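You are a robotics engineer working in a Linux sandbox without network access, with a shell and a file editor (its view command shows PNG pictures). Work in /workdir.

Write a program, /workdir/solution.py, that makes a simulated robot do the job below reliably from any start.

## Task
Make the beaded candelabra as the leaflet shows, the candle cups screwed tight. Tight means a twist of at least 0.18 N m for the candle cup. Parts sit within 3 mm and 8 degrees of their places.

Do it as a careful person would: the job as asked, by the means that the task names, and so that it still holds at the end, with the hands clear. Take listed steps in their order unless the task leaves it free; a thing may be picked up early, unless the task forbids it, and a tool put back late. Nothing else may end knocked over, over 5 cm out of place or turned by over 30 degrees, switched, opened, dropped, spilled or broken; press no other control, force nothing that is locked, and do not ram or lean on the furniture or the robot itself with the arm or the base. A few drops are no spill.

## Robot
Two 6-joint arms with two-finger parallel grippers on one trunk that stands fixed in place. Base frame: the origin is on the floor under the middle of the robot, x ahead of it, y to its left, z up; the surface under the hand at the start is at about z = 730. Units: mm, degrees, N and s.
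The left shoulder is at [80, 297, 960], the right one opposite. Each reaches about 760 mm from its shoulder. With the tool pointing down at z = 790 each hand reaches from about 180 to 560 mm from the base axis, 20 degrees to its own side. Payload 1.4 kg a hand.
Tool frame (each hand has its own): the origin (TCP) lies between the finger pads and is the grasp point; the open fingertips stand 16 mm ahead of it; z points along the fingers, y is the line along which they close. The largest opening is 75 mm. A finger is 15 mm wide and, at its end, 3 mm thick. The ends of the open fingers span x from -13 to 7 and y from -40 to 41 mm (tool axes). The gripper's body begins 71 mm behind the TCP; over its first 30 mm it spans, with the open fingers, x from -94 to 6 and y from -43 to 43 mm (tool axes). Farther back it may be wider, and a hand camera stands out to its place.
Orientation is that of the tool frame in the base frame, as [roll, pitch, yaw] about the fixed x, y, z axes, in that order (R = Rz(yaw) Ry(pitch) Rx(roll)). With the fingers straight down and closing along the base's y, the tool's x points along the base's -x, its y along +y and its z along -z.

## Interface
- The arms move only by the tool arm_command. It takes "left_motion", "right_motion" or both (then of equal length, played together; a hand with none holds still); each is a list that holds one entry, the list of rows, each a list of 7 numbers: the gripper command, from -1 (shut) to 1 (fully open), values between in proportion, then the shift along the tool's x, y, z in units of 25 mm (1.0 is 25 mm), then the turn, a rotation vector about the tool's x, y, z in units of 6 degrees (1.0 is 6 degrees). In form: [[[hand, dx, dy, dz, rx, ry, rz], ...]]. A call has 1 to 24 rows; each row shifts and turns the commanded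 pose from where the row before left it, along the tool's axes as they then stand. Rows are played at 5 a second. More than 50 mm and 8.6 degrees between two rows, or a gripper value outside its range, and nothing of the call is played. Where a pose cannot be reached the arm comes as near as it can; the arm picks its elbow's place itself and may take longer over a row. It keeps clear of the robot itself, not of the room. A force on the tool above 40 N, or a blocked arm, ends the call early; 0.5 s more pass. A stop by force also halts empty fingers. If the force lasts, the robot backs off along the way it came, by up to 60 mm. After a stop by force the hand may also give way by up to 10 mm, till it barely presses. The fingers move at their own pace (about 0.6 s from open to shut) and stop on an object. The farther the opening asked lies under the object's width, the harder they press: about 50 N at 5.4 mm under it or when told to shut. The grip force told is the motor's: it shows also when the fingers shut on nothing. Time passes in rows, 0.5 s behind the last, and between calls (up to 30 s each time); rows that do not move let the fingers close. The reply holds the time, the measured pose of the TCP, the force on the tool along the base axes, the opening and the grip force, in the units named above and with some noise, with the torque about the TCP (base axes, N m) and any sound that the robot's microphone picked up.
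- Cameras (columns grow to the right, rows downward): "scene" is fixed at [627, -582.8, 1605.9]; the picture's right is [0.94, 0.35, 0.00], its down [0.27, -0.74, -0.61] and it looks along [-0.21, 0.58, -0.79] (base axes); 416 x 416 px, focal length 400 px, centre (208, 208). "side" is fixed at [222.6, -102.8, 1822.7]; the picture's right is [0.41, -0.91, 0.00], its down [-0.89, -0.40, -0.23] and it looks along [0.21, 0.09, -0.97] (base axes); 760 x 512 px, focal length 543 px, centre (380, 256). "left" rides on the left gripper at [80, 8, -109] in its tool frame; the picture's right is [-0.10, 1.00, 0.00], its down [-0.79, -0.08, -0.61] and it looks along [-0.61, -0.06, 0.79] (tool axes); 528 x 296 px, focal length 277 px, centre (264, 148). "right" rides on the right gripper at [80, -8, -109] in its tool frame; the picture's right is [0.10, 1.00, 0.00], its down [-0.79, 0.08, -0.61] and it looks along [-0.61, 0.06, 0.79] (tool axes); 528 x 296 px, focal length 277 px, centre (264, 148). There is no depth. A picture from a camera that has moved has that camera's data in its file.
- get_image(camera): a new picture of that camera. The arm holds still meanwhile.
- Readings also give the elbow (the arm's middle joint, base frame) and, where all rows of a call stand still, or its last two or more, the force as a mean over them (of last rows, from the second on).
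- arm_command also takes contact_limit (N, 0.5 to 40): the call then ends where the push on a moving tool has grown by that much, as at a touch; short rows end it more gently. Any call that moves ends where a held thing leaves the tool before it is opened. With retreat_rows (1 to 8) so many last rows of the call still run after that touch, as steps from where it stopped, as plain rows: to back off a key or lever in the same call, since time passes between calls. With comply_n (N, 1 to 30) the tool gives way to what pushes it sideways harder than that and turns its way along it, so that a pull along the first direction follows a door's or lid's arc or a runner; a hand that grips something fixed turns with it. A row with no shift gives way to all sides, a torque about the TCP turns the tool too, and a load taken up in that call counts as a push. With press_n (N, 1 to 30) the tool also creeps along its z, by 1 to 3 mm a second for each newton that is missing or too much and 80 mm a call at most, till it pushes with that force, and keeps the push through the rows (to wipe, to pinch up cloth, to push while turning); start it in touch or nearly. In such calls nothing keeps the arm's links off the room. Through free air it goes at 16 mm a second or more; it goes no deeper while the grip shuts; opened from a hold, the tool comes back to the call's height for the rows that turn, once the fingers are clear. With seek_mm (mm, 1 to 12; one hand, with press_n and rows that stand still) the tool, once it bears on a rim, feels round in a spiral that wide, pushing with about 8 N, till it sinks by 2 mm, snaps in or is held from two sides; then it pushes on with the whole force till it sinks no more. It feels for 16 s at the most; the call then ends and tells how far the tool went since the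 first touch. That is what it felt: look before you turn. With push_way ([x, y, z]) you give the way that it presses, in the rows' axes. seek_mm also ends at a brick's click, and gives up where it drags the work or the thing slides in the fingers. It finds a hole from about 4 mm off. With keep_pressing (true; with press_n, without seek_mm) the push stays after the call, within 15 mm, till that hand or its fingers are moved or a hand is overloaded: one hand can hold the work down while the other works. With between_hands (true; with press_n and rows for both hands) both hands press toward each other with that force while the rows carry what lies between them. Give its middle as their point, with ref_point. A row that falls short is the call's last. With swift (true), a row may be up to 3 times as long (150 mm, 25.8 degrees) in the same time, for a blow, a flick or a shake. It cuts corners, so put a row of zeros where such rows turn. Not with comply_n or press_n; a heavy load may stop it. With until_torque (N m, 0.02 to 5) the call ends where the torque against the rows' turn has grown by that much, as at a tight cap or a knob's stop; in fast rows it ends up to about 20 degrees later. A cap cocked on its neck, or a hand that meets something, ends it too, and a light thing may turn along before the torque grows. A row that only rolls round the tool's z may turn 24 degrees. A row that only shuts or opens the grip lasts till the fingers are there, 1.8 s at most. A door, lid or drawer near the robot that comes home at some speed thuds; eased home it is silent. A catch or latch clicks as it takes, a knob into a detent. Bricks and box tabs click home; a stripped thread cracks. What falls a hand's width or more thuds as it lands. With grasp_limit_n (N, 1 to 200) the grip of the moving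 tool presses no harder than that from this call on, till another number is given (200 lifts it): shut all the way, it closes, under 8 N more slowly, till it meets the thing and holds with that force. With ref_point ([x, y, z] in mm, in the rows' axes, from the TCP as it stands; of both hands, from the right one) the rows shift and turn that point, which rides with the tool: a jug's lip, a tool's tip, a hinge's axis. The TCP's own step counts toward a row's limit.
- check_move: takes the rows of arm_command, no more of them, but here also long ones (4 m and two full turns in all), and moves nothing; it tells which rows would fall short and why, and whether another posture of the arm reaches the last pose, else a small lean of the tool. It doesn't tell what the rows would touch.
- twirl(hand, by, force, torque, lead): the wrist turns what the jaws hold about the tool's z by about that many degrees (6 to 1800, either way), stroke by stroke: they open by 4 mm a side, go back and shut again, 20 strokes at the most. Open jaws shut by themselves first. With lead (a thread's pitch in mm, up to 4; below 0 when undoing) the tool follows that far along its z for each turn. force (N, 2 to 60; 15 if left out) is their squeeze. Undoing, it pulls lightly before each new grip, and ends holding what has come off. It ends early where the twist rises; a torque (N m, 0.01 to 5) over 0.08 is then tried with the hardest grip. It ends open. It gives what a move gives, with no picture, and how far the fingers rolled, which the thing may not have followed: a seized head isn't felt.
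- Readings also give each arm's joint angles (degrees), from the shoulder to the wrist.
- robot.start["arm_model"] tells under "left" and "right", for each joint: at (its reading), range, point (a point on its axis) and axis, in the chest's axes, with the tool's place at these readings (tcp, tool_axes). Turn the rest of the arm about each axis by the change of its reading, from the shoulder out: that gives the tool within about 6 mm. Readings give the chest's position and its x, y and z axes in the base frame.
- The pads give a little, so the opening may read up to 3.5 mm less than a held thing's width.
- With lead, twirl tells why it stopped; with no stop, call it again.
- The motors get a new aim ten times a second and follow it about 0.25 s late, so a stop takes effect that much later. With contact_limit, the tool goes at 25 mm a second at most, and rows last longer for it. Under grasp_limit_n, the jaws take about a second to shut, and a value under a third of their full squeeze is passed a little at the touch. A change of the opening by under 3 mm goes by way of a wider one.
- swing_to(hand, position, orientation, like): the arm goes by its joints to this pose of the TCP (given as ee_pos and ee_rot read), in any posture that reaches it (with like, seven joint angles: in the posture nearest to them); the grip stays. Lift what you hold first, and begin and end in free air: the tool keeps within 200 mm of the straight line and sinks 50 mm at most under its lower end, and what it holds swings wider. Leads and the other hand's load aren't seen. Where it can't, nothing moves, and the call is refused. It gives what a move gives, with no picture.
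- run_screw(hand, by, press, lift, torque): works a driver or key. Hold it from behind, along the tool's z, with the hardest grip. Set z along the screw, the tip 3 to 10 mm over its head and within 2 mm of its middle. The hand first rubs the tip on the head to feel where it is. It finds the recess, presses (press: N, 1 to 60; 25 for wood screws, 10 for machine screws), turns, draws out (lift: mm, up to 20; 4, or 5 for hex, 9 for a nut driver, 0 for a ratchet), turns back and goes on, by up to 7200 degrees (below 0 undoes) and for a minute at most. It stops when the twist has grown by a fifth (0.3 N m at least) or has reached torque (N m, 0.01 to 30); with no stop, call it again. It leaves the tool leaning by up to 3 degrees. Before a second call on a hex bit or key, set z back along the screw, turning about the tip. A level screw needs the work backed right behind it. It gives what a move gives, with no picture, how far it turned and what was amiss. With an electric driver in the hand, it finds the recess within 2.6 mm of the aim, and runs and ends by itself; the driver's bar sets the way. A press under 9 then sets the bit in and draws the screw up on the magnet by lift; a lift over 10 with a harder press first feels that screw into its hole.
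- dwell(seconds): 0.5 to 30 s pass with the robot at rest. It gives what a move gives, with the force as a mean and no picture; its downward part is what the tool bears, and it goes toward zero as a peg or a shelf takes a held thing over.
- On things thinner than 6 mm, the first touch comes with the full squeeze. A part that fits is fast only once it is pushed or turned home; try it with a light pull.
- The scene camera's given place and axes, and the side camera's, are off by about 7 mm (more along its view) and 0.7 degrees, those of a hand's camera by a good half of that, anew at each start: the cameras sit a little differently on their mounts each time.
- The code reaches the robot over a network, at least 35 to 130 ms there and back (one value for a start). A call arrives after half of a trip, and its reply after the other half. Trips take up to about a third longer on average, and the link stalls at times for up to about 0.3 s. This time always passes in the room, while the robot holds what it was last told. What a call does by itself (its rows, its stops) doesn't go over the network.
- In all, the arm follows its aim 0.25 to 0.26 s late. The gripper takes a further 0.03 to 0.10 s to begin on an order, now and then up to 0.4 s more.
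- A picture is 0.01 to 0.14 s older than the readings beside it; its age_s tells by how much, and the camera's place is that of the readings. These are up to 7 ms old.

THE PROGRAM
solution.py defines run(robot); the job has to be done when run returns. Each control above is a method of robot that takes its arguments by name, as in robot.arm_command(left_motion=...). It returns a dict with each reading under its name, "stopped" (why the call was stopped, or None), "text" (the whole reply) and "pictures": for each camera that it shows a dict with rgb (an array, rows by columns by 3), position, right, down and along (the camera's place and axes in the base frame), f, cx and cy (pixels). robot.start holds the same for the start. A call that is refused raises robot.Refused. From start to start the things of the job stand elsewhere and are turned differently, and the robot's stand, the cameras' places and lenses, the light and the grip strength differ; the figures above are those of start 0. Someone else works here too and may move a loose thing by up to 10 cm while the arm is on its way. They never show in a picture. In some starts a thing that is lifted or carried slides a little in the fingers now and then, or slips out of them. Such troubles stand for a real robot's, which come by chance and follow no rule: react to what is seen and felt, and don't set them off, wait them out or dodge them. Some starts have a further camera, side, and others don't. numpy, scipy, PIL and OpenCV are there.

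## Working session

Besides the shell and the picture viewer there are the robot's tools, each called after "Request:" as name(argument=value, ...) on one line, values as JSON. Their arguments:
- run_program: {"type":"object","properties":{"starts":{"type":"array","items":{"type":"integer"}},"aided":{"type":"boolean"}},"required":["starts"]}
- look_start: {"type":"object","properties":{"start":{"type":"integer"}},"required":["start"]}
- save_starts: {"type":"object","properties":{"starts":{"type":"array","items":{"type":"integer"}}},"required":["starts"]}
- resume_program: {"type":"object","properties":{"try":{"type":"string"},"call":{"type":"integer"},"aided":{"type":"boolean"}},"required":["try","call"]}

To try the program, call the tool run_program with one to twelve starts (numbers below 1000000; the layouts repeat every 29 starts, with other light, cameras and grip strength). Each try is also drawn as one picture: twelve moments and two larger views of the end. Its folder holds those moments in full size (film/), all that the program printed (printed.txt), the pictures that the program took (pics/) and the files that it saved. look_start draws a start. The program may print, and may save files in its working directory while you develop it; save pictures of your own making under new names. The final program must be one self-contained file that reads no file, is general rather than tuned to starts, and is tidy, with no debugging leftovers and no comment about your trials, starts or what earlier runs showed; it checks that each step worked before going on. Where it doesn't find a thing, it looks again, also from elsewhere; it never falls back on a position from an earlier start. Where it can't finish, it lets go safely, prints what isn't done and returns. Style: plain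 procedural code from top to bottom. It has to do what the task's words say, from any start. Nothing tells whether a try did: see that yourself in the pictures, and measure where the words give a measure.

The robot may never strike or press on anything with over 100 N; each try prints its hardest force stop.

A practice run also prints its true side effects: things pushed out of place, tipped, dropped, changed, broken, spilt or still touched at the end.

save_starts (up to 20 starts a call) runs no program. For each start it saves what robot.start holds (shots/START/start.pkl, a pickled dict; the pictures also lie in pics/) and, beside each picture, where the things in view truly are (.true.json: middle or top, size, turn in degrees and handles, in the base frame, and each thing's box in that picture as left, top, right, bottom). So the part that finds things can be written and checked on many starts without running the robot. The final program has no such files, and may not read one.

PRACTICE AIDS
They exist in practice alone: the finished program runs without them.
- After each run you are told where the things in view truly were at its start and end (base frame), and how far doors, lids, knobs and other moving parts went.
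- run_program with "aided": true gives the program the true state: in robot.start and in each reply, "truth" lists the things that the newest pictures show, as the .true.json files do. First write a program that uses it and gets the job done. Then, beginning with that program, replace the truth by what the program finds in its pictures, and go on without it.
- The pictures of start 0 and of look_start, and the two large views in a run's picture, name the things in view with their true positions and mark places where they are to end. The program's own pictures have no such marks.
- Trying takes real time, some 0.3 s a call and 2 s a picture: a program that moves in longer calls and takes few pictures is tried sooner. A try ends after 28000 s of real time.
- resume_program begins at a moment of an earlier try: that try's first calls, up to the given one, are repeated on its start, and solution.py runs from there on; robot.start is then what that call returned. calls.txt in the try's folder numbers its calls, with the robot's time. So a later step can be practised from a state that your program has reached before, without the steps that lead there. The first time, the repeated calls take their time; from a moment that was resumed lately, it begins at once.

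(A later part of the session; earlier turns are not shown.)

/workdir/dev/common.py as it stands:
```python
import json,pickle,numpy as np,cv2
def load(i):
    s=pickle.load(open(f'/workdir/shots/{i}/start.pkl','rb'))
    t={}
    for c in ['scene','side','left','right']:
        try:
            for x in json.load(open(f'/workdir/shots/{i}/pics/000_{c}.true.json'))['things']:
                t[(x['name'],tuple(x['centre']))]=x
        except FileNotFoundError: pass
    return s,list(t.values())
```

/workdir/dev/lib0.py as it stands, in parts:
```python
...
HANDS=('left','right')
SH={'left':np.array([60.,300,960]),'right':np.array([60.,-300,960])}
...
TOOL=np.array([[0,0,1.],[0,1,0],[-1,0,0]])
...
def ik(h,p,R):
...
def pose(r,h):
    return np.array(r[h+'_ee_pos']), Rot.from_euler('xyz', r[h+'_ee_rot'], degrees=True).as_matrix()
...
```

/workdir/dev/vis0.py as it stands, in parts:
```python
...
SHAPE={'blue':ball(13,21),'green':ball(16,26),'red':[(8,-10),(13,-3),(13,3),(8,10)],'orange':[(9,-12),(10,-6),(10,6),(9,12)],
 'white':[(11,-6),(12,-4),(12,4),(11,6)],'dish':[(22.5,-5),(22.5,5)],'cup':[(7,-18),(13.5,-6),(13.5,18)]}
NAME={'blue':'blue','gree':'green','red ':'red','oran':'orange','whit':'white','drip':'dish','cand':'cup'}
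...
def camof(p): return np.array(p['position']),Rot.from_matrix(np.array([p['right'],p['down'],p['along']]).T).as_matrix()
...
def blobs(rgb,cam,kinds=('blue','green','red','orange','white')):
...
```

Request:
run_program(starts=[9,10,13,22,34,17])

```text
start 9: the program ran to its end; ended at 139 s after 156 calls; force stops 0; side effects: none; picture: runs/006_start9/film.png
truly, at the start (base frame, mm): blue round bead middle [456.0, 288.0, 749.0], turned -56.0 degrees; white disc bead middle [507.0, -179.0, 745.0], turned 93.0 degrees; orange barrel bead middle [462.0, 155.0, 751.0], turned 36.0 degrees; drip dish middle [583.0, 404.0, 735.0], turned 52.0 degrees; green large round bead middle [515.0, -110.0, 752.0], turned -120.0 degrees; white disc bead middle [376.0, 125.0, 736.0], turned 128.0 degrees; red lantern bead middle [598.0, 84.0, 749.0], turned 95.0 degrees; orange barrel bead middle [437.0, 103.0, 751.0], turned 91.0 degrees; red lantern bead middle [341.0, 55.0, 740.0], turned 85.0 degrees; blue round bead middle [455.0, 221.0, 749.0], turned 101.0 degrees; drip dish middle [347.0, 207.0, 735.0], turned 83.0 degrees; blue round bead middle [542.0, -316.0, 740.0], turned -38.0 degrees; white disc bead middle [459.0, 44.0, 745.0], turned 75.0 degrees; orange barrel bead middle [424.0, -32.0, 751.0], turned 90.0 degrees; drip dish middle [425.0, -154.0, 744.0], turned 18.0 degrees; candle cup middle [617.0, -67.0, 757.0], turned 16.0 degrees
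truly, at the end (base frame, mm): blue round bead middle [456.0, 288.0, 749.0], turned -56.0 degrees; white disc bead middle [507.0, -179.0, 745.0], turned 93.0 degrees; orange barrel bead middle [462.0, 155.0, 751.0], turned 36.0 degrees; drip dish middle [583.0, 404.0, 735.0], turned 52.0 degrees; green large round bead middle [515.0, -110.0, 752.0], turned -120.0 degrees; white disc bead middle [376.0, 125.0, 736.0], turned 128.0 degrees; red lantern bead middle [598.0, 84.0, 749.0], turned 95.0 degrees; orange barrel bead middle [437.0, 103.0, 751.0], turned 91.0 degrees; red lantern bead middle [341.0, 55.0, 740.0], turned 85.0 degrees; blue round bead middle [455.0, 221.0, 749.0], turned 101.0 degrees; drip dish middle [347.0, 207.0, 735.0], turned 83.0 degrees; blue round bead middle [542.0, -316.0, 740.0], turned -38.0 degrees; white disc bead middle [459.0, 44.0, 745.0], turned 75.0 degrees; orange barrel bead middle [424.0, -32.0, 751.0], turned 90.0 degrees; drip dish middle [425.0, -154.0, 744.0], turned 18.0 degrees; candle cup middle [617.0, -67.0, 757.0], turned 16.0 degrees
16  0.2 ] F [-2.9, -0.2, -1.0] w 75.0 1.01 None
go right [ 390.9 -290.5  950. ] 2 err [-0.7 -0.5  0. ] [ 0.12  0.21 -0.01] F [0.1, 0.3, -1.2] w 75.0 1.01 None
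go left [446.5  96.6 957.7] 6 err [-0.8  0.   1.5] [ 0.   -0.04 -0.1 ] F [-6.2, 3.0, -2.1] w 75.0 1.69 None
go right [ 385.7 -253.6  950. ] 6 err [-0.1 -1.2  0.7] [ 0.17 -0.1  -0.12] F [3.4, 0.4, -0.1] w 75.0 1.69 None
go left [446.5  96.6 957.7] 3 err [-0.8 -0.9  1.9] [-0.1  -0.14 -0.22] F [-1.3, 1.2, -1.2] w 75.0 1.16 None
go right [ 385.7 -253.6  844. ] 3 err [ 0.5 -1.1  0.9] [ 0.14 -0.19 -0.12] F [-0.3, 0.5, 0.4] w 75.0 1.16 None
pic left cal 2.12
pic right cal 2.07
go left [446.5  96.6 957.7] 3 err [-0.7 -0.9  1.9] [-0.1  -0.14 -0.22] F [-2.3, 1.2, -0.4] w 75.0 1.11 None
go right [ 385.7 -253.6  950. ] 3 err [-0.3 -0.2  0.1] [ 0.12  0.03 -0.13] F [-0.3, -0.4, -1.1] w 75.0 1.11 None
go left [ 403.2  193.5 1003.6] 6 err [-1.8 -0.2 -0.9] [ 0.12 -0.18  0.11] F [2.8, -1.2, 1.7] w 75.0 3.15 None
go right [ 437.8 -141.8  950. ] 6 err [-1.3 -0.9  0.6] [ 0.05 -0.13 -0.2 ] F [-2.9, -0.1, -1.5] w 75.0 3.15 None
go left [ 403.2  193.5 1003.6] 1 err [-1.8 -0.2 -1.1] [ 0.17 -0.09  0.21] F [1.5, -0.2, -0.5] w 75.0 0.89 None
go right [ 437.8 -141.8  946.5] 1 err [-0.3 -0.9  1. ] [-0.08 -0.07 -0.22] F [-2.0, -0.3, -0.8] w 75.0 0.89 None
pic left cal 2.24
pic right cal 2.0
go left [456.4 241.1 950. ] 5 err [-0.5  0.4  0.8] [-0.19  0.11 -0.14] F [-1.1, 0.7, -0.1] w 75.0 1.95 None
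go right [ 434.2 -295.7  950. ] 5 err [-0.6 -1.3 -0.7] [-0.05 -0.08 -0.08] F [1.0, -0.6, -0.2] w 75.0 1.95 None
go left [456.4 241.1 902.8] 3 err [-0.2 -1.   0.4] [-0.19  0.01 -0.14] F [-0.9, -0.3, 0.5] w 75.0 1.35 None
go right [ 434.2 -295.7  839.4] 3 err [-0.  -0.4  1. ] [-0.12 -0.38 -0.06] F [0.6, 0.2, 1.2] w 75.0 1.35 None
pic left cal 2.17
pic right cal 1.73
go left [456.4 241.1 950. ] 3 err [-0.6 -0.9 -0.8] [-0.19  0.11 -0.04] F [0.5, 0.6, -1.3] w 75.0 0.96 None
go right [ 434.2 -295.7  950. ] 3 err [-1.6 -0.8 -0.6] [-0.05 -0.08 -0.08] F [-0.5, 0.7, -1.2] w 75.0 0.96 None
go left [429.7 238.  950. ] 11 err [-0.  -0.6 -0. ] [ 0.14 -0.15  0.05] F [4.0, -0.3, 0.8] w 75.0 2.85 None
go right [342.9 -88.1 950. ] 11 err [-0.2  0.  -0.4] [-0.04  0.38 -0.07] F [2.1, 0.7, 0.2] w 75.0 2.85 None
go left [429.7 238.  922.5] 3 err [-0.4 -0.1  1.2] [ 0.17 -0.31  0.05] F [-0.6, 0.6, 0.6] w 75.0 0.96 None
go right [342.9 -88.1 857.8] 3 err [-0.1  0.   0.9] [ 0.06  0.18 -0.11] F [0.8, -1.5, 1.5] w 75.0 0.96 None
pic left cal 2.12
pic right cal 1.86

start 10: the program ran to its end; ended at 141 s after 152 calls; force stops 0; side effects: none; picture: runs/006_start10/film.png
truly, at the start (base frame, mm): blue round bead middle [535.0, 243.0, 749.0], turned -60.0 degrees; white disc bead middle [363.0, -105.0, 736.0], turned 128.0 degrees; orange barrel bead middle [313.0, 152.0, 742.0], turned -71.0 degrees; drip dish middle [424.0, 149.0, 744.0], turned -90.0 degrees; green large round bead middle [420.0, -344.0, 743.0], turned 9.0 degrees; white disc bead middle [638.0, 33.0, 745.0], turned -20.0 degrees; red lantern bead middle [287.0, -121.0, 740.0], turned -159.0 degrees; orange barrel bead middle [342.0, 23.0, 742.0], turned -124.0 degrees; red lantern bead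 middle [484.0, -160.0, 749.0], turned 139.0 degrees; blue round bead middle [553.0, 176.0, 749.0], turned 98.0 degrees; drip dish middle [615.0, 160.0, 744.0], turned -90.0 degrees; blue round bead middle [351.0, -43.0, 740.0], turned -64.0 degrees; white disc bead middle [419.0, -75.0, 745.0], turned -178.0 degrees; orange barrel bead middle [736.0, -308.0, 742.0], turned -70.0 degrees; drip dish middle [542.0, -232.0, 744.0], turned -147.0 degrees; candle cup middle [458.0, -264.0, 757.0], turned 168.0 degrees
truly, at the end (base frame, mm): blue round bead middle [535.0, 243.0, 749.0], turned -60.0 degrees; white disc bead middle [363.0, -105.0, 736.0], turned 128.0 degrees; orange barrel bead middle [313.0, 152.0, 742.0], turned -71.0 degrees; drip dish middle [424.0, 149.0, 744.0], turned -90.0 degrees; green large round bead middle [420.0, -344.0, 743.0], turned 9.0 degrees; white disc bead middle [638.0, 33.0, 745.0], turned -20.0 degrees; red lantern bead middle [287.0, -121.0, 740.0], turned -159.0 degrees; orange barrel bead middle [342.0, 23.0, 742.0], turned -124.0 degrees; red lantern bead middle [484.0, -160.0, 749.0], turned 139.0 degrees; blue round bead middle [553.0, 176.0, 749.0], turned 98.0 degrees; drip dish middle [615.0, 160.0, 744.0], turned -90.0 degrees; blue round bead middle [351.0, -43.0, 740.0], turned -64.0 degrees; white disc bead middle [419.0, -75.0, 745.0], turned -178.0 degrees; orange barrel bead middle [736.0, -308.0, 742.0], turned -70.0 degrees; drip dish middle [542.0, -232.0, 744.0], turned -147.0 degrees; candle cup middle [458.0, -264.0, 757.0], turned 168.0 degrees
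01.6 950. ] 3 err [-1.5  0.8 -0.6] [ 0.33 -0.06  0.27] F [0.6, 0.0, -1.3] w 74.9 1.03 None
go right [ 305.5 -172.3  950. ] 3 err [-1.3  0.9 -2. ] [ 0.13 -0.01  0.01] F [-0.1, 0.2, -1.7] w 74.9 1.03 None
go left [398.9 257.3 950. ] 3 err [-2.3  0.2  0.6] [0.03 0.1  0.07] F [-1.2, -0.2, -1.7] w 74.9 1.25 None
go right [ 370.9 -265.   950. ] 3 err [-1.3  0.2 -0.6] [-0.3  -0.06 -0.14] F [-1.5, -0.5, -0.5] w 74.9 1.25 None
go left [398.9 257.3 834. ] 4 err [-0.5 -1.3  0.9] [ 0.08 -0.06 -0.13] F [0.0, 0.6, 0.7] w 74.9 1.54 None
go right [ 370.9 -265.   934. ] 4 err [-0.4 -0.7  1.1] [-0.16  0.26 -0.36] F [-0.1, -1.0, 0.9] w 74.9 1.54 None
pic left cal 3.02
pic right cal 2.09
go left [398.9 257.3 950. ] 4 err [ 0.  -0.8 -0.1] [0.12 0.13 0.07] F [1.9, -1.1, 0.2] w 74.9 1.24 None
go right [ 370.9 -265.   950. ] 4 err [-0.3 -0.8 -0.9] [-0.22  0.35 -0.36] F [-0.5, 0.5, -2.0] w 74.9 1.24 None
go left [375.4 154.6 950. ] 6 err [-1.1 -0.6  1.8] [-0.09  0.03 -0.1 ] F [-1.9, 0.9, -0.8] w 74.9 1.34 None
go right [ 401.4 -298.9  950. ] 6 err [-0.7  0.4 -0.3] [0.29 0.13 0.41] F [1.8, -0.1, 0.5] w 74.9 1.34 None
go left [375.4 154.6 947.8] 3 err [-1.7 -0.9  1.4] [-0.12  0.17 -0.12] F [1.1, 0.6, 0.4] w 74.9 1.19 None
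go right [ 401.4 -298.9  855.3] 3 err [0.2 0.5 1.6] [0.37 0.03 0.16] F [0.1, 0.6, 1.5] w 74.9 1.19 None
pic left cal 2.28
pic right cal 2.34
go left [375.4 154.6 950. ] 3 err [-0.6 -0.6  0.1] [-0.18  0.09 -0.02] F [-0.7, -0.1, -1.2] w 74.9 0.92 None
go right [ 401.4 -298.9  950. ] 3 err [ 0.6  0.6 -1.3] [0.38 0.13 0.16] F [-1.3, -0.5, -0.6] w 74.9 0.92 None
go left [405.3 389.5 951.5] 7 err [ 0.1 -0.5  1.8] [0.34 0.2  0.24] F [-1.0, -0.4, -0.9] w 74.9 1.73 None
go right [ 392.9 -224.7  988.2] 7 err [1.6 0.3 0.6] [ 0.08  0.03 -0.41] F [-2.7, -0.1, -1.0] w 74.9 1.73 None
go left [405.3 389.5 951.5] 1 err [ 0.1 -0.5  1.9] [0.34 0.2  0.24] F [-0.9, -0.5, -1.1] w 74.9 1.73 None
go right [ 392.9 -224.7  988.2] 1 err [1.9 0.4 0.9] [ 0.14 -0.05 -0.31] F [0.5, -0.5, -0.9] w 74.9 1.73 None
pic left cal 2.0
pic right cal 2.05
go left [399.  86. 950.] 9 err [-2.7 -0.2  1.3] [0.12 0.2  0.05] F [-1.5, 0.2, -1.0] w 74.9 1.77 None
go right [ 412.2 -256.3  950. ] 9 err [-0.9  0.2  0.4] [0.2  0.2  0.03] F [-1.9, -0.1, -0.4] w 74.9 1.77 None
go left [399.   86.  944.9] 2 err [-2.  -0.1  1.1] [0.2 0.3 0.1] F [0.8, -0.3, 0.6] w 74.9 0.88 None
go right [ 412.2 -256.3  909.1] 2 err [-1.   0.1  0.5] [0.28 0.09 0.07] F [-0.9, 0.4, 0.8] w 74.9 0.89 None
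pic left cal 2.03
pic right cal 1.94

start 13: the program ran to its end; ended at 142 s after 154 calls; force stops 0; side effects: none; picture: runs/006_start13/film.png
truly, at the start (base frame, mm): blue round bead middle [351.0, 144.0, 740.0], turned -129.0 degrees; white disc bead middle [348.0, -127.0, 736.0], turned 57.0 degrees; orange barrel bead middle [446.0, 47.0, 751.0], turned -50.0 degrees; drip dish middle [489.0, 237.0, 744.0], turned 64.0 degrees; green large round bead middle [619.0, 85.0, 752.0], turned -59.0 degrees; white disc bead middle [342.0, 393.0, 736.0], turned -35.0 degrees; red lantern bead middle [620.0, 141.0, 749.0], turned 2.0 degrees; orange barrel bead middle [456.0, 160.0, 751.0], turned -97.0 degrees; red lantern bead middle [660.0, -287.0, 740.0], turned 102.0 degrees; blue round bead middle [530.0, 394.0, 740.0], turned -5.0 degrees; drip dish middle [360.0, 276.0, 735.0], turned 139.0 degrees; blue round bead middle [341.0, 60.0, 740.0], turned 17.0 degrees; white disc bead middle [582.0, 201.0, 745.0], turned 99.0 degrees; orange barrel bead middle [453.0, -295.0, 742.0], turned -137.0 degrees; drip dish middle [579.0, -170.0, 744.0], turned -22.0 degrees; candle cup middle [646.0, -21.0, 757.0], turned -26.0 degrees
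truly, at the end (base frame, mm): blue round bead middle [351.0, 144.0, 740.0], turned -129.0 degrees; white disc bead middle [348.0, -127.0, 736.0], turned 57.0 degrees; orange barrel bead middle [446.0, 47.0, 751.0], turned -50.0 degrees; drip dish middle [489.0, 237.0, 744.0], turned 64.0 degrees; green large round bead middle [619.0, 85.0, 752.0], turned -59.0 degrees; white disc bead middle [342.0, 393.0, 736.0], turned -35.0 degrees; red lantern bead middle [620.0, 141.0, 749.0], turned 2.0 degrees; orange barrel bead middle [456.0, 160.0, 751.0], turned -97.0 degrees; red lantern bead middle [660.0, -287.0, 740.0], turned 102.0 degrees; blue round bead middle [530.0, 394.0, 740.0], turned -5.0 degrees; drip dish middle [360.0, 276.0, 735.0], turned 139.0 degrees; blue round bead middle [341.0, 60.0, 740.0], turned 17.0 degrees; white disc bead middle [582.0, 201.0, 745.0], turned 99.0 degrees; orange barrel bead middle [453.0, -295.0, 742.0], turned -137.0 degrees; drip dish middle [579.0, -170.0, 744.0], turned -22.0 degrees; candle cup middle [646.0, -21.0, 757.0], turned -26.0 degrees
 1 err [ 0.4 -0.1 -0.4] [-0.19  0.11 -0.24] F [1.3, 0.0, -0.1] w 75.0 0.65 None
go right [ 430.8 -224.4  950. ] 1 err [ 1.1 -0.6  0.2] [-0.28 -0.11 -0.14] F [-0.3, 0.3, -2.9] w 75.0 0.65 None
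go left [368.  168.  978.6] 7 err [0.6 1.1 0.1] [ 0.06 -0.07  0.14] F [-1.1, 0.4, -1.3] w 75.0 1.77 None
go right [ 533.9 -288.4  950. ] 7 err [-0.2  1.5  1.7] [-0.06 -0.12  0.24] F [-5.7, 0.2, -1.5] w 75.0 1.77 None
go left [368.  168.  978.6] 3 err [0.7 1.1 0.2] [ 0.06 -0.07  0.24] F [-0.1, 0.5, -0.4] w 75.0 2.11 None
go right [ 533.9 -288.4  870. ] 3 err [-0.1 -0.1  0.2] [-0.05  0.42  0.09] F [2.9, 0.5, 0.1] w 75.0 2.11 None
pic left cal 2.03
pic right cal 2.03
go left [368.  168.  978.6] 3 err [0.7 1.1 0.2] [ 0.06 -0.07  0.24] F [-0.2, -0.5, -1.5] w 75.0 0.95 None
go right [ 533.9 -288.4  950. ] 3 err [ 0.9 -0.2  2.1] [-0.06 -0.12  0.14] F [-6.1, -0.2, -2.0] w 75.0 0.95 None
go left [425.9 317.2 950. ] 5 err [ 2.2 -1.6  1.8] [-0.24 -0.29 -0.06] F [-2.1, 0.0, -0.6] w 75.0 1.43 None
go right [ 404.  -188.6  950. ] 5 err [0.3 0.4 0.5] [-0.11  0.01 -0.16] F [-1.1, -0.8, -0.2] w 75.0 1.43 None
go left [425.9 317.2 900.9] 2 err [ 1.2 -0.7  1.1] [-0.2  -0.2  -0.06] F [0.8, 0.2, -0.2] w 75.0 1.09 None
go right [ 404.  -188.6  909. ] 2 err [-0.9 -0.4  2.3] [-0.11  0.01 -0.26] F [-0.3, 0.4, 0.4] w 75.0 1.09 None
pic left cal 2.34
pic right cal 2.06
go left [425.9 317.2 950. ] 2 err [ 2.2  0.8 -1.1] [-0.12 -0.02 -0.06] F [1.8, -0.9, -1.6] w 75.0 0.98 None
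go right [ 404.  -188.6  950. ] 2 err [-0.1 -0.4 -0.4] [-0.16  0.1  -0.16] F [-1.3, -0.8, -2.0] w 75.0 0.98 None
go left [305.9 112.4 996.3] 7 err [ 0.9 -0.6 -1. ] [-0.38  0.14 -0.14] F [-0.3, 0.5, -0.8] w 75.0 2.45 None
go right [ 455.8 -312.   959.3] 7 err [0.5 0.5 1.9] [-0.33 -0.25 -0.12] F [1.4, -0.2, -0.3] w 75.0 2.45 None
go left [305.9 112.4 996.3] 1 err [ 0.5 -1.1 -0.9] [-0.38  0.14 -0.24] F [1.2, -0.5, 0.8] w 75.0 0.77 None
go right [ 455.8 -312.   959.3] 1 err [0.5 0.3 1.8] [-0.29 -0.17 -0.18] F [-0.7, 0.0, 0.3] w 75.0 0.77 None
pic left cal 2.26
pic right cal 1.76
go left [314.4 230.8 950. ] 7 err [ 0.2  0.3 -0.8] [0.04 0.12 0.34] F [2.2, -0.8, 0.8] w 75.0 1.57 None
go right [350.6 -83.1 950. ] 7 err [-2.4 -0.6 -1.1] [0.03 0.19 0.11] F [0.8, 0.2, -0.3] w 75.0 1.57 None
go left [314.4 230.8 943.3] 3 err [ 0.2  0.9 -0.8] [0.04 0.12 0.24] F [1.6, 0.8, 0.1] w 75.0 0.93 None
go right [350.6 -83.1 870.3] 3 err [-1.1 -0.2  1. ] [ 0.23 -0.05  0.03] F [-0.4, 0.6, 0.9] w 75.0 0.93 None
pic left cal 2.34
pic right cal 2.02

start 22: the program ran to its end; ended at 141 s after 157 calls; force stops 0; side effects: none; picture: runs/006_start22/film.png
truly, at the start (base frame, mm): blue round bead middle [603.0, 74.0, 749.0], turned -152.0 degrees; white disc bead middle [611.0, -271.0, 736.0], turned -45.0 degrees; orange barrel bead middle [429.0, 366.0, 751.0], turned -136.0 degrees; drip dish middle [546.0, 446.0, 735.0], turned 25.0 degrees; green large round bead middle [478.0, -67.0, 752.0], turned -34.0 degrees; white disc bead middle [432.0, 313.0, 745.0], turned 57.0 degrees; red lantern bead middle [460.0, -254.0, 740.0], turned 7.0 degrees; orange barrel bead middle [735.0, 337.0, 742.0], turned 144.0 degrees; red lantern bead middle [444.0,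 35.0, 749.0], turned -85.0 degrees; blue round bead middle [535.0, 378.0, 750.0], turned -142.0 degrees; drip dish middle [331.0, 275.0, 735.0], turned 153.0 degrees; blue round bead middle [572.0, -68.0, 749.0], turned -134.0 degrees; white disc bead middle [598.0, 124.0, 745.0], turned -72.0 degrees; orange barrel bead middle [424.0, 110.0, 751.0], turned -2.0 degrees; drip dish middle [279.0, -3.0, 735.0], turned -15.0 degrees; candle cup middle [425.0, -134.0, 757.0], turned -88.0 degrees
truly, at the end (base frame, mm): blue round bead middle [603.0, 74.0, 749.0], turned -152.0 degrees; white disc bead middle [611.0, -271.0, 736.0], turned -45.0 degrees; orange barrel bead middle [429.0, 366.0, 751.0], turned -136.0 degrees; drip dish middle [546.0, 446.0, 735.0], turned 25.0 degrees; green large round bead middle [478.0, -67.0, 752.0], turned -34.0 degrees; white disc bead middle [432.0, 313.0, 745.0], turned 57.0 degrees; red lantern bead middle [460.0, -254.0, 740.0], turned 7.0 degrees; orange barrel bead middle [735.0, 337.0, 742.0], turned 144.0 degrees; red lantern bead middle [444.0, 35.0, 749.0], turned -85.0 degrees; blue round bead middle [535.0, 378.0, 750.0], turned -142.0 degrees; drip dish middle [331.0, 275.0, 735.0], turned 153.0 degrees; blue round bead middle [572.0, -68.0, 749.0], turned -134.0 degrees; white disc bead middle [598.0, 124.0, 745.0], turned -72.0 degrees; orange barrel bead middle [424.0, 110.0, 751.0], turned -2.0 degrees; drip dish middle [279.0, -3.0, 735.0], turned -15.0 degrees; candle cup middle [425.0, -134.0, 757.0], turned -88.0 degrees
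270.9 950. ] 2 err [ 0.9  0.7 -1. ] [ 0.2  -0.01 -0.11] F [-0.1, -0.4, -0.4] w 74.9 0.85 None
go right [ 451.7 -331.7  950. ] 2 err [-0.4 -0.4 -2.3] [0.13 0.29 0.15] F [-0.9, 0.1, -0.6] w 74.9 0.85 None
go left [335.1 341.5 972.4] 7 err [ 0.7  0.9 -0.3] [ 0.08 -0.06 -0.37] F [0.8, -0.4, -1.2] w 74.9 1.7 None
go right [ 333.7 -107.2  986.1] 7 err [ 0.6  0.3 -0.8] [0.11 0.13 0.01] F [-1.6, -1.7, -0.7] w 74.9 1.7 None
go left [335.1 341.5 972.4] 1 err [ 0.8  0.8 -0.3] [ 0.05 -0.15 -0.37] F [0.1, 0.4, -1.8] w 74.9 0.88 None
go right [ 333.7 -107.2  986.1] 1 err [ 0.5  0.5 -0.7] [0.11 0.13 0.11] F [-0.4, -1.2, -0.4] w 74.9 0.88 None
pic left cal 2.19
pic right cal 2.08
go left [401.5 142.1 958. ] 10 err [1.  1.6 0.3] [0.09 0.16 0.14] F [-2.9, 0.4, -1.4] w 74.9 2.07 None
go right [ 482.1 -395.   950. ] 10 err [-1.8  1.4  0.2] [-0.12  0.29 -0.4 ] F [-2.4, 2.1, -0.4] w 74.9 2.07 None
go left [401.5 142.1 958. ] 3 err [0.9 1.5 0.2] [0.09 0.08 0.19] F [-0.2, -0.3, -0.4] w 74.9 2.27 None
go right [ 482.1 -395.   848.8] 3 err [0.7 0.  0.4] [-0.12  0.29 -0.4 ] F [1.7, -1.6, 0.3] w 74.9 2.27 None
pic left cal 2.43
pic right cal 2.16
go left [401.5 142.1 958. ] 3 err [0.9 1.5 0.2] [0.09 0.08 0.19] F [0.0, 0.4, -0.2] w 74.9 1.04 None
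go right [ 482.1 -395.   950. ] 3 err [-1.3 -1.2  0. ] [-0.1   0.48 -0.4 ] F [-1.6, 0.7, -1.2] w 74.9 1.04 None
go left [403.5 209.3 950. ] 11 err [-0.  -0.1  0.8] [-0.   -0.02 -0.38] F [1.7, -0.4, 0.7] w 74.9 2.36 None
go right [445.9 -84.1 973.5] 11 err [ 2.1  1.1 -0.2] [ 0.09 -0.19  0.05] F [-4.4, -2.8, -2.8] w 74.9 2.36 None
go left [403.5 209.3 870. ] 3 err [ 0.7 -0.6  1. ] [-0.1   0.   -0.09] F [0.1, -0.5, 1.3] w 74.9 1.54 None
go right [445.9 -84.1 973.5] 3 err [ 2.   1.3 -0.1] [ 0.09 -0.19  0.05] F [-1.5, -0.9, -0.8] w 74.9 1.54 None
pic left cal 2.21
pic right cal 2.45
go left [403.5 209.3 950. ] 3 err [1.  0.4 0. ] [-0.08  0.1  -0.09] F [-0.3, -0.1, -2.0] w 74.9 1.06 None
go right [445.9 -84.1 973.5] 3 err [ 2.1  1.3 -0.1] [ 0.09 -0.19  0.05] F [-1.7, -0.5, -0.8] w 74.9 1.06 None
go left [329.7 177.3 950. ] 8 err [2.2 1.3 0.3] [-0.17  0.26 -0.29] F [2.7, 0.1, 1.2] w 74.9 1.51 None
go right [ 393.6 -250.   950. ] 8 err [ 1.4  0.  -0.4] [-0.12  0.    0.1 ] F [3.2, 1.3, 0.8] w 74.9 1.51 None
go left [329.7 177.3 894. ] 2 err [0.1 1.  3.4] [-0.27  0.17 -0.32] F [-0.1, 0.5, 0.1] w 74.9 0.79 None
go right [ 393.6 -250.   884.2] 2 err [0.4 0.4 1. ] [ 0.12 -0.2   0.01] F [0.8, -0.5, 0.7] w 74.9 0.79 None
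pic left cal 1.99
pic right cal 1.8

start 34: the program ran to its end; ended at 142 s after 154 calls; force stops 0; side effects: none; picture: runs/006_start34/film.png
truly, at the start (base frame, mm): blue round bead middle [421.0, 57.0, 749.0], turned 91.0 degrees; white disc bead middle [598.0, -134.0, 745.0], turned 105.0 degrees; orange barrel bead middle [460.0, -159.0, 751.0], turned 133.0 degrees; drip dish middle [346.0, 25.0, 735.0], turned 131.0 degrees; green large round bead middle [597.0, -299.0, 752.0], turned -104.0 degrees; white disc bead middle [743.0, 210.0, 736.0], turned -138.0 degrees; red lantern bead middle [455.0, -337.0, 749.0], turned -113.0 degrees; orange barrel bead middle [373.0, 191.0, 740.0], turned -81.0 degrees; red lantern bead middle [447.0, -96.0, 749.0], turned -103.0 degrees; blue round bead middle [487.0, 133.0, 749.0], turned 31.0 degrees; drip dish middle [635.0, 126.0, 744.0], turned -6.0 degrees; blue round bead middle [638.0, -187.0, 749.0], turned -65.0 degrees; white disc bead middle [438.0, 138.0, 745.0], turned 107.0 degrees; orange barrel bead middle [514.0, -209.0, 751.0], turned 54.0 degrees; drip dish middle [639.0, -404.0, 735.0], turned 35.0 degrees; candle cup middle [397.0, -414.0, 748.0], turned 67.0 degrees
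truly, at the end (base frame, mm): blue round bead middle [421.0, 57.0, 749.0], turned 91.0 degrees; white disc bead middle [598.0, -134.0, 745.0], turned 105.0 degrees; orange barrel bead middle [460.0, -159.0, 751.0], turned 133.0 degrees; drip dish middle [346.0, 25.0, 735.0], turned 131.0 degrees; green large round bead middle [597.0, -299.0, 752.0], turned -104.0 degrees; white disc bead middle [743.0, 210.0, 736.0], turned -138.0 degrees; red lantern bead middle [455.0, -337.0, 749.0], turned -113.0 degrees; orange barrel bead middle [373.0, 191.0, 740.0], turned -81.0 degrees; red lantern bead middle [447.0, -96.0, 749.0], turned -103.0 degrees; blue round bead middle [487.0, 133.0, 749.0], turned 31.0 degrees; drip dish middle [635.0, 126.0, 744.0], turned -6.0 degrees; blue round bead middle [638.0, -187.0, 749.0], turned -65.0 degrees; white disc bead middle [438.0, 138.0, 745.0], turned 107.0 degrees; orange barrel bead middle [514.0, -209.0, 751.0], turned 54.0 degrees; drip dish middle [639.0, -404.0, 735.0], turned 35.0 degrees; candle cup middle [397.0, -414.0, 748.0], turned 67.0 degrees
. ] 1 err [-0.7 -1.2 -1.2] [-0.14  0.17 -0.41] F [-0.8, 0.1, -2.2] w 75.0 0.72 None
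go right [ 319.  -352.7  974.8] 1 err [ 0.4 -0.1 -0.9] [-0.36  0.1  -0.07] F [-0.4, 0.9, -0.7] w 75.0 0.72 None
go left [428.6 367.  950. ] 9 err [-0.3  0.8 -1.4] [0.02 0.27 0.31] F [1.9, 0.5, -0.2] w 75.0 1.92 None
go right [326.6 -65.3 950. ] 9 err [-1.6 -1.1 -0.2] [ 0.05 -0.18  0.1 ] F [-1.9, -2.9, -2.0] w 75.0 1.92 None
go left [428.6 367.  860.8] 3 err [ 0.1 -0.6  0.9] [0.06 0.14 0.15] F [0.3, 0.6, 1.4] w 75.0 1.84 None
go right [326.6 -65.3 871.6] 3 err [-0.9 -0.2 -0.9] [ 0.05 -0.18  0.  ] F [0.4, 0.9, 0.5] w 75.0 1.84 None
pic left cal 2.19
pic right cal 1.93
go left [428.6 367.  950. ] 3 err [-0.3 -0.9 -1.4] [0.02 0.27 0.21] F [0.8, 0.1, -1.5] w 75.0 1.13 None
go right [326.6 -65.3 950. ] 3 err [-1.2 -0.1 -2. ] [-0.03 -0.11  0.2 ] F [0.0, -0.4, -1.0] w 75.0 1.13 None
go left [451.3 266.5 993.8] 5 err [ 0.1 -1.5  0.2] [-0.21 -0.03  0.41] F [-2.8, -0.1, -2.0] w 75.0 1.48 None
go right [412.1 -34.3 990.5] 5 err [-0.8 -0.3 -0.8] [-0.13  0.06 -0.23] F [-2.7, -1.5, -1.7] w 75.0 1.48 None
go left [451.3 266.5 993.8] 1 err [ 0.  -2.   0.4] [-0.29 -0.09  0.31] F [-1.1, 0.6, -0.8] w 75.0 0.92 None
go right [412.1 -34.3 990.5] 1 err [-0.7 -0.2 -0.5] [-0.07 -0.06 -0.18] F [-0.5, -1.1, -0.1] w 75.0 0.92 None
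pic left cal 2.2
pic right cal 2.04
go left [381.5 119.5 950. ] 7 err [0.9 1.2 0.4] [ 0.22 -0.09  0.31] F [2.3, -0.3, 0.4] w 75.0 1.31 None
go right [ 370.6 -271.4  950. ] 7 err [ 0.8  1.8 -1. ] [-0.01 -0.32 -0.22] F [0.7, 0.4, 0.5] w 75.0 1.31 None
go left [381.5 119.5 938.5] 2 err [1.  0.9 1.7] [ 0.12 -0.18  0.26] F [0.2, 0.9, 0.4] w 75.0 1.58 None
go right [ 370.6 -271.4  900.5] 2 err [-0.9  2.1 -1.1] [-0.05 -0.19 -0.19] F [-0.3, 0.2, 0.1] w 75.0 1.58 None
pic left cal 1.9
pic right cal 1.65
go left [381.5 119.5 950. ] 2 err [ 0.6 -0.4 -0.6] [ 0.12 -0.27  0.11] F [-0.8, -0.2, -1.4] w 75.0 0.67 None
go right [ 370.6 -271.4  950. ] 2 err [-1.8  0.6 -5.4] [-0.09 -0.06 -0.16] F [1.0, 0.1, -0.8] w 75.0 0.67 None
go left [413.2 163.4 965.9] 7 err [ 0.4 -0.8  0.2] [-0.04 -0.05  0.03] F [-3.8, 1.3, -2.0] w 75.0 1.2 None
go right [ 342.5 -212.   950. ] 7 err [ 0.4 -0.5 -1.1] [-0.3   0.14 -0.08] F [2.2, -0.1, 1.0] w 75.0 1.2 None
go left [413.2 163.4 965.9] 1 err [ 0.4 -0.9  0.3] [-0.1  -0.12  0.03] F [-1.9, 1.1, -0.7] w 75.0 0.64 None
go right [ 342.5 -212.   940.6] 1 err [-0.5 -1.1 -0.5] [-0.32  0.07 -0.15] F [0.3, -0.8, 1.2] w 75.0 0.64 None
pic left cal 1.82
pic right cal 1.87

start 17: the program ran to its end; ended at 131 s after 157 calls; force stops 0; side effects: none; picture: runs/006_start17/film.png
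truly, at the start (base frame, mm): blue round bead middle [477.0, 251.0, 749.0], turned -147.0 degrees; white disc bead middle [532.0, -210.0, 745.0], turned -120.0 degrees; orange barrel bead middle [462.0, 127.0, 751.0], turned 134.0 degrees; drip dish middle [571.0, 182.0, 744.0], turned 161.0 degrees; green large round bead middle [491.0, 43.0, 752.0], turned 166.0 degrees; white disc bead middle [402.0, 93.0, 736.0], turned -162.0 degrees; red lantern bead middle [635.0, -339.0, 740.0], turned 69.0 degrees; orange barrel bead middle [523.0, 362.0, 742.0], turned 70.0 degrees; red lantern bead middle [468.0, -270.0, 749.0], turned 104.0 degrees; blue round bead middle [687.0, 347.0, 740.0], turned -4.0 degrees; drip dish middle [665.0, 160.0, 744.0], turned -90.0 degrees; blue round bead middle [410.0, -349.0, 740.0], turned -56.0 degrees; white disc bead middle [508.0, 124.0, 745.0], turned -24.0 degrees; orange barrel bead middle [430.0, -32.0, 742.0], turned -83.0 degrees; drip dish middle [675.0, 96.0, 744.0], turned 68.0 degrees; candle cup middle [676.0, -41.0, 757.0], turned 146.0 degrees
truly, at the end (base frame, mm): blue round bead middle [477.0, 251.0, 749.0], turned -147.0 degrees; white disc bead middle [532.0, -210.0, 745.0], turned -120.0 degrees; orange barrel bead middle [462.0, 127.0, 751.0], turned 134.0 degrees; drip dish middle [571.0, 182.0, 744.0], turned 161.0 degrees; green large round bead middle [491.0, 43.0, 752.0], turned 166.0 degrees; white disc bead middle [402.0, 93.0, 736.0], turned -162.0 degrees; red lantern bead middle [635.0, -339.0, 740.0], turned 69.0 degrees; orange barrel bead middle [523.0, 362.0, 742.0], turned 70.0 degrees; red lantern bead middle [468.0, -270.0, 749.0], turned 104.0 degrees; blue round bead middle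 [687.0, 347.0, 740.0], turned -4.0 degrees; drip dish middle [665.0, 160.0, 744.0], turned -90.0 degrees; blue round bead middle [410.0, -349.0, 740.0], turned -56.0 degrees; white disc bead middle [508.0, 124.0, 745.0], turned -24.0 degrees; orange barrel bead middle [430.0, -32.0, 742.0], turned -83.0 degrees; drip dish middle [675.0, 96.0, 744.0], turned 68.0 degrees; candle cup middle [676.0, -41.0, 757.0], turned 146.0 degrees
 [0.8 0.5 1.9] [-0.    0.19 -0.08] F [1.4, -0.1, 0.4] w 75.0 1.49 None
go right [364.8 -80.8 950. ] 4 err [-0.9  0.3 -0.1] [ 0.31 -0.01  0.05] F [-3.6, -3.1, -1.5] w 75.0 1.49 None
go left [363.8 290.8 912.6] 2 err [ 0.9 -0.3  2.2] [-0.05  0.07 -0.13] F [-0.4, 0.2, 0.2] w 75.0 0.98 None
go right [364.8 -80.8 895.7] 2 err [-0.4  0.2  0.5] [0.22 0.2  0.05] F [0.4, 0.0, 1.1] w 75.0 0.98 None
pic left cal 1.98
pic right cal 2.23
go left [363.8 290.8 950. ] 2 err [1.3 1.3 0.1] [-0.05  0.27  0.07] F [0.2, -0.4, -2.5] w 75.0 0.91 None
go right [364.8 -80.8 950. ] 2 err [-0.6 -1.1 -0.4] [ 0.08  0.34 -0.05] F [-1.1, -0.6, -1.3] w 75.0 0.91 None
go left [327.5 300.9 950. ] 4 err [ 1.4 -0.   1.1] [-0.18 -0.07 -0.02] F [-1.9, 0.3, -1.1] w 75.0 1.45 None
go right [ 306.7 -114.4 1004.4] 4 err [-0.6 -2.6 -0.5] [-0.05  0.07  0.41] F [1.5, 1.1, 0.6] w 75.0 1.45 None
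go left [327.5 300.9 894. ] 2 err [0.5 0.4 1.1] [-0.26 -0.01  0.05] F [0.1, 0.1, 0.2] w 75.0 1.88 None
go right [ 306.7 -114.4 1004.4] 2 err [-0.6 -2.7 -0.6] [-0.05  0.07  0.21] F [1.0, 0.7, 1.1] w 75.0 1.89 None
pic left cal 2.12
pic right cal 2.1
go left [327.5 300.9 950. ] 2 err [ 1.3  0.1 -0.9] [-0.26 -0.01  0.05] F [-0.9, 0.3, -0.3] w 75.0 0.95 None
go right [ 306.7 -114.4 1004.4] 2 err [-0.6 -2.7 -0.6] [-0.05  0.07  0.21] F [0.9, 0.2, 0.3] w 75.0 0.95 None
go left [337.1 339.8 950. ] 8 err [ 0.5 -0.9  0.5] [-0.01  0.25  0.23] F [-1.5, -1.2, -0.5] w 75.0 1.89 None
go right [ 325.7 -364.8  950. ] 8 err [-0.5 -0.5 -0.1] [-0.11  0.   -0.15] F [2.8, -1.4, -0.1] w 75.0 1.89 None
go left [337.1 339.8 835. ] 4 err [-0.8 -0.8  0.8] [-0.07  0.31  0.08] F [1.6, -0.3, 0.4] w 75.0 1.32 None
go right [ 325.7 -364.8  949.1] 4 err [-0.9 -1.1 -0.7] [-0.03  0.05 -0.11] F [-0.3, 1.2, -1.0] w 75.0 1.32 None
pic left cal 2.02
pic right cal 1.88
go left [337.1 339.8 950. ] 4 err [1.4 0.1 0.4] [-0.01  0.25  0.23] F [-0.1, -0.2, -2.1] w 75.0 1.05 None
go right [ 325.7 -364.8  950. ] 4 err [-0.8 -1.1 -1.6] [-0.03  0.05 -0.11] F [-1.2, 0.2, -0.5] w 75.0 1.05 None
go left [363.6 407.4 974.6] 3 err [ 0.9 -2.2 -0.1] [-0.11  0.02  0.22] F [-3.3, -1.2, -2.6] w 75.0 1.56 None
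go right [ 392.9 -364.   950. ] 3 err [ 0.8 -1.1  0.7] [-0.07 -0.19 -0.1 ] F [-2.8, 0.5, -0.4] w 75.0 1.56 None
go left [363.6 407.4 974.6] 2 err [ 0.9 -2.2 -0. ] [-0.11  0.02  0.22] F [-0.6, 0.1, -0.5] w 75.0 0.73 None
go right [ 392.9 -364.   887.5] 2 err [ 1.5 -1.5  0.9] [-0.07 -0.19 -0.1 ] F [0.7, 0.6, 1.3] w 75.0 0.73 None
pic left cal 1.65
pic right cal 1.63
```

```bash
cd /workdir; for d in runs/006*; do awk '/^pic/{s+=$NF} /^go left/{s+=$(NF-1)} END{print s}' $d/printed.txt; done
```

```text
303.1
302.69
292.54
305.53
295.79
305.2
```

```bash
cd /workdir; cat > dev/cal3.py <<'E'
import sys;sys.path.insert(0,'dev')
from lib0 import *
from vis0 import *
from scipy.optimize import least_squares
import common,itertools,os
np.set_printoptions(precision=2,suppress=True,linewidth=220)
def rots(ax,a):
    v=np.zeros((len(a),3));v[:,ax]=a;return Rot.from_rotvec(v,degrees=True).as_matrix()
def RV(v): return Rot.from_rotvec(v,degrees=True).as_matrix()
GROUPS=dict(off=[4,5,7,8,5,5],mp=[3]*3,mr=[.4]*3,gain=[1.5]*6,quad=[1]*6,cub=[1]*6,sag=[2]*3,tilt=[1]*2,shift=[4]*3,link=[4]*6,mis=[1]*8,f=[3,3,3,.03])
def unpack(w,names):
    z={k:np.zeros(len(v)) for k,v in GROUPS.items()};i=0
    for k in names: n=len(GROUPS[k]);z[k]=w[i:i+n]*GROUPS[k];i+=n
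    return z
def cams(h,z,Q,mp,mR):
    a=np.radians(np.cumsum(Q[:,1:4],1)-[0,90,90]);l4=np.cos(a[:,2]);l3=np.cos(a[:,1]-0.24)+0.3*l4
    d=(Q-[0,25,85,50,0,0])/50
    q=Q+z['off']+z['gain']*d+z['quad']*d*d+z['cub']*d**3
    q[:,1:4]+=z['sag']*np.c_[np.sin(a[:,0])+l3*.7-1,l3-1,l4-.3]
    k=z['link'];m=z['mis']
    R=RV([*z['tilt'],0])@rots(2,q[:,0]);p=SH[h]+z['shift']+R@[20+k[0],k[1],0]
    R=R@RV([m[0],0,0])@rots(1,q[:,1]);p=p+R@[0,0,264+k[2]]
    R=R@RV([m[1],0,m[2]])@rots(1,q[:,2]-90);p=p+R@[245+k[3],0,60]
    R=R@RV([m[3],0,m[4]])@rots(1,q[:,3]);p=p+R@[74+k[4],0,k[5]]
    R=R@RV([m[5],0,0])@rots(2,q[:,4])@RV([0,m[6],0])@rots(0,q[:,5])@TOOL
    return p+R@([44,0,166.3]+mp+z['mp']),R@mR@RV(z['mr'])
def proj(c,I,P,z=None):
    q=np.einsum('ni,nij->nj',P-c[0][I],c[1][I]);x=q[:,:2]/q[:,2:]
    f=z['f'] if z else np.zeros(4)
    return x*(277+f[0])*(1+f[3]*(x**2).sum(1,keepdims=True))+[263.5,147.5]+f[1:3]
def data(run,h):
    fn=f'{run}/obs_{h}.pkl'
    if os.path.exists(fn): return pickle.load(open(fn,'rb'))
    L=pickle.load(open(run+'/log.pkl','rb'))
    s,T=common.load(int(run.split('start')[1]))
    T=[(NAME[x['name'][:4]],np.array(x['centre'])) for x in T if x['tilt']<5]
    T=[(k,np.r_[P[:2],(730 if P[2]-SHAPE[k][-1][1]<735 else 739)+SHAPE[k][-1][1]]) for k,P in T]
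    PP=np.array([t[1] for t in T]);KK=np.array([t[0] for t in T])
    p,R=pose(s,h);c=camof(s['pictures'][h]);mp,mR=R.T@(c[0]-p),R.T@c[1]
    V=[x for x in L if x['cam']==h and x['tag']=='cal'];Q=[];B=[]
    for i,x in enumerate(V):
        c=camof(x['pic']);R=c[1]@mR.T;Q.append(ik(h,c[0]-R@mp,R));B+=[(i,*b) for b in blobs(x['pic']['rgb'],c)]
    Q=np.array(Q);I=np.array([b[0] for b in B]);K=np.array([b[1] for b in B]);U=np.array([b[2] for b in B])
    def assoc(z):
        c=cams(h,z,Q,mp,mR)
        d=np.array([np.linalg.norm(proj(c,I,P)-U,axis=1)+1e3*(K!=k) for k,P in T]);return d.argmin(0),d.min(0)
    best=max(itertools.product(range(-6,7,2),repeat=3),key=lambda d:np.exp(-(assoc(unpack(np.r_[0,0,0,d]/GROUPS['off'],['off']))[1]/12)**2).sum())
    names=['off','mp','mr','gain'];w=np.r_[np.r_[0,0,0,best]/GROUPS['off'],np.zeros(12)]
    for gate in (25,15,9,6):
        J,d=assoc(unpack(w,names));m=d<gate
        w=least_squares(lambda w:np.r_[(proj(cams(h,unpack(w,names),Q,mp,mR),I[m],PP[J[m]])-U[m]).ravel(),w*.5],w,loss='soft_l1',f_scale=gate/5).x
    D=(Q,I[m],J[m],U[m],PP,KK,mp,mR,w);pickle.dump(D,open(fn,'wb'));return D
def fit(h,D,names):
    Q,I,J,U,PP,KK,mp,mR,w0=D;n=sum(len(GROUPS[k]) for k in names)
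    def f(w):
        z=unpack(w,names);return np.r_[(proj(cams(h,z,Q,mp,mR),I,PP[J],z)-U).ravel(),w*.5]
    r=least_squares(f,np.r_[w0[:12],np.zeros(n-12)],loss='soft_l1',f_scale=1.)
    return unpack(r.x,names),r.fun[:2*len(I)].reshape(-1,2)
if __name__=='__main__':
  B=['off','mp','mr']
  models=[[],['gain'],['gain','quad'],['gain','quad','cub'],['gain','sag'],['gain','tilt','shift'],['gain','link'],['gain','mis'],['gain','f'],['tilt','shift','link','mis','sag'],list(GROUPS)[3:]]
  print(models)
  for run in sys.argv[1:]:
    for h in HANDS:
        D=data(run,h)
        print(run,h,len(D[1]),np.array([np.mean(abs(fit(h,D,B+m)[1])) for m in models]))
E
python3 dev/cal3.py runs/006_*
```

```text
[[], ['gain'], ['gain', 'quad'], ['gain', 'quad', 'cub'], ['gain', 'sag'], ['gain', 'tilt', 'shift'], ['gain', 'link'], ['gain', 'mis'], ['gain', 'f'], ['tilt', 'shift', 'link', 'mis', 'sag'], ['gain', 'quad', 'cub', 'sag', 'tilt', 'shift', 'link', 'mis', 'f']]
runs/006_start10 left 158 [1.57 0.67 0.64 0.63 0.66 0.37 0.57 0.62 0.64 0.34 0.32]
runs/006_start10 right 129 [0.87 0.74 0.72 0.69 0.71 0.6  0.7  0.72 0.74 0.58 0.54]
runs/006_start13 left 153 [0.88 0.85 0.84 0.82 0.81 0.47 0.81 0.81 0.84 0.4  0.38]
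runs/006_start13 right 145 [1.49 0.87 0.85 0.81 0.85 0.56 0.84 0.83 0.85 0.54 0.49]
runs/006_start17 left 201 [0.7  0.54 0.52 0.51 0.52 0.44 0.51 0.51 0.53 0.43 0.39]
runs/006_start17 right 162 [0.91 0.74 0.68 0.67 0.73 0.64 0.72 0.7  0.72 0.59 0.52]
runs/006_start22 left 165 [0.66 0.58 0.56 0.54 0.55 0.54 0.54 0.56 0.57 0.49 0.47]
runs/006_start22 right 159 [0.92 0.7  0.66 0.65 0.7  0.48 0.69 0.69 0.68 0.47 0.43]
runs/006_start34 left 152 [0.6  0.48 0.47 0.47 0.47 0.4  0.45 0.45 0.48 0.39 0.33]
runs/006_start34 right 141 [1.45 0.67 0.65 0.64 0.67 0.45 0.59 0.61 0.65 0.42 0.38]
runs/006_start9 left 203 [1.18 0.84 0.76 0.75 0.8  0.43 0.79 0.79 0.82 0.41 0.36]
runs/006_start9 right 143 [2.3  1.1  1.05 1.03 1.09 0.61 1.02 1.04 1.03 0.61 0.54]
```

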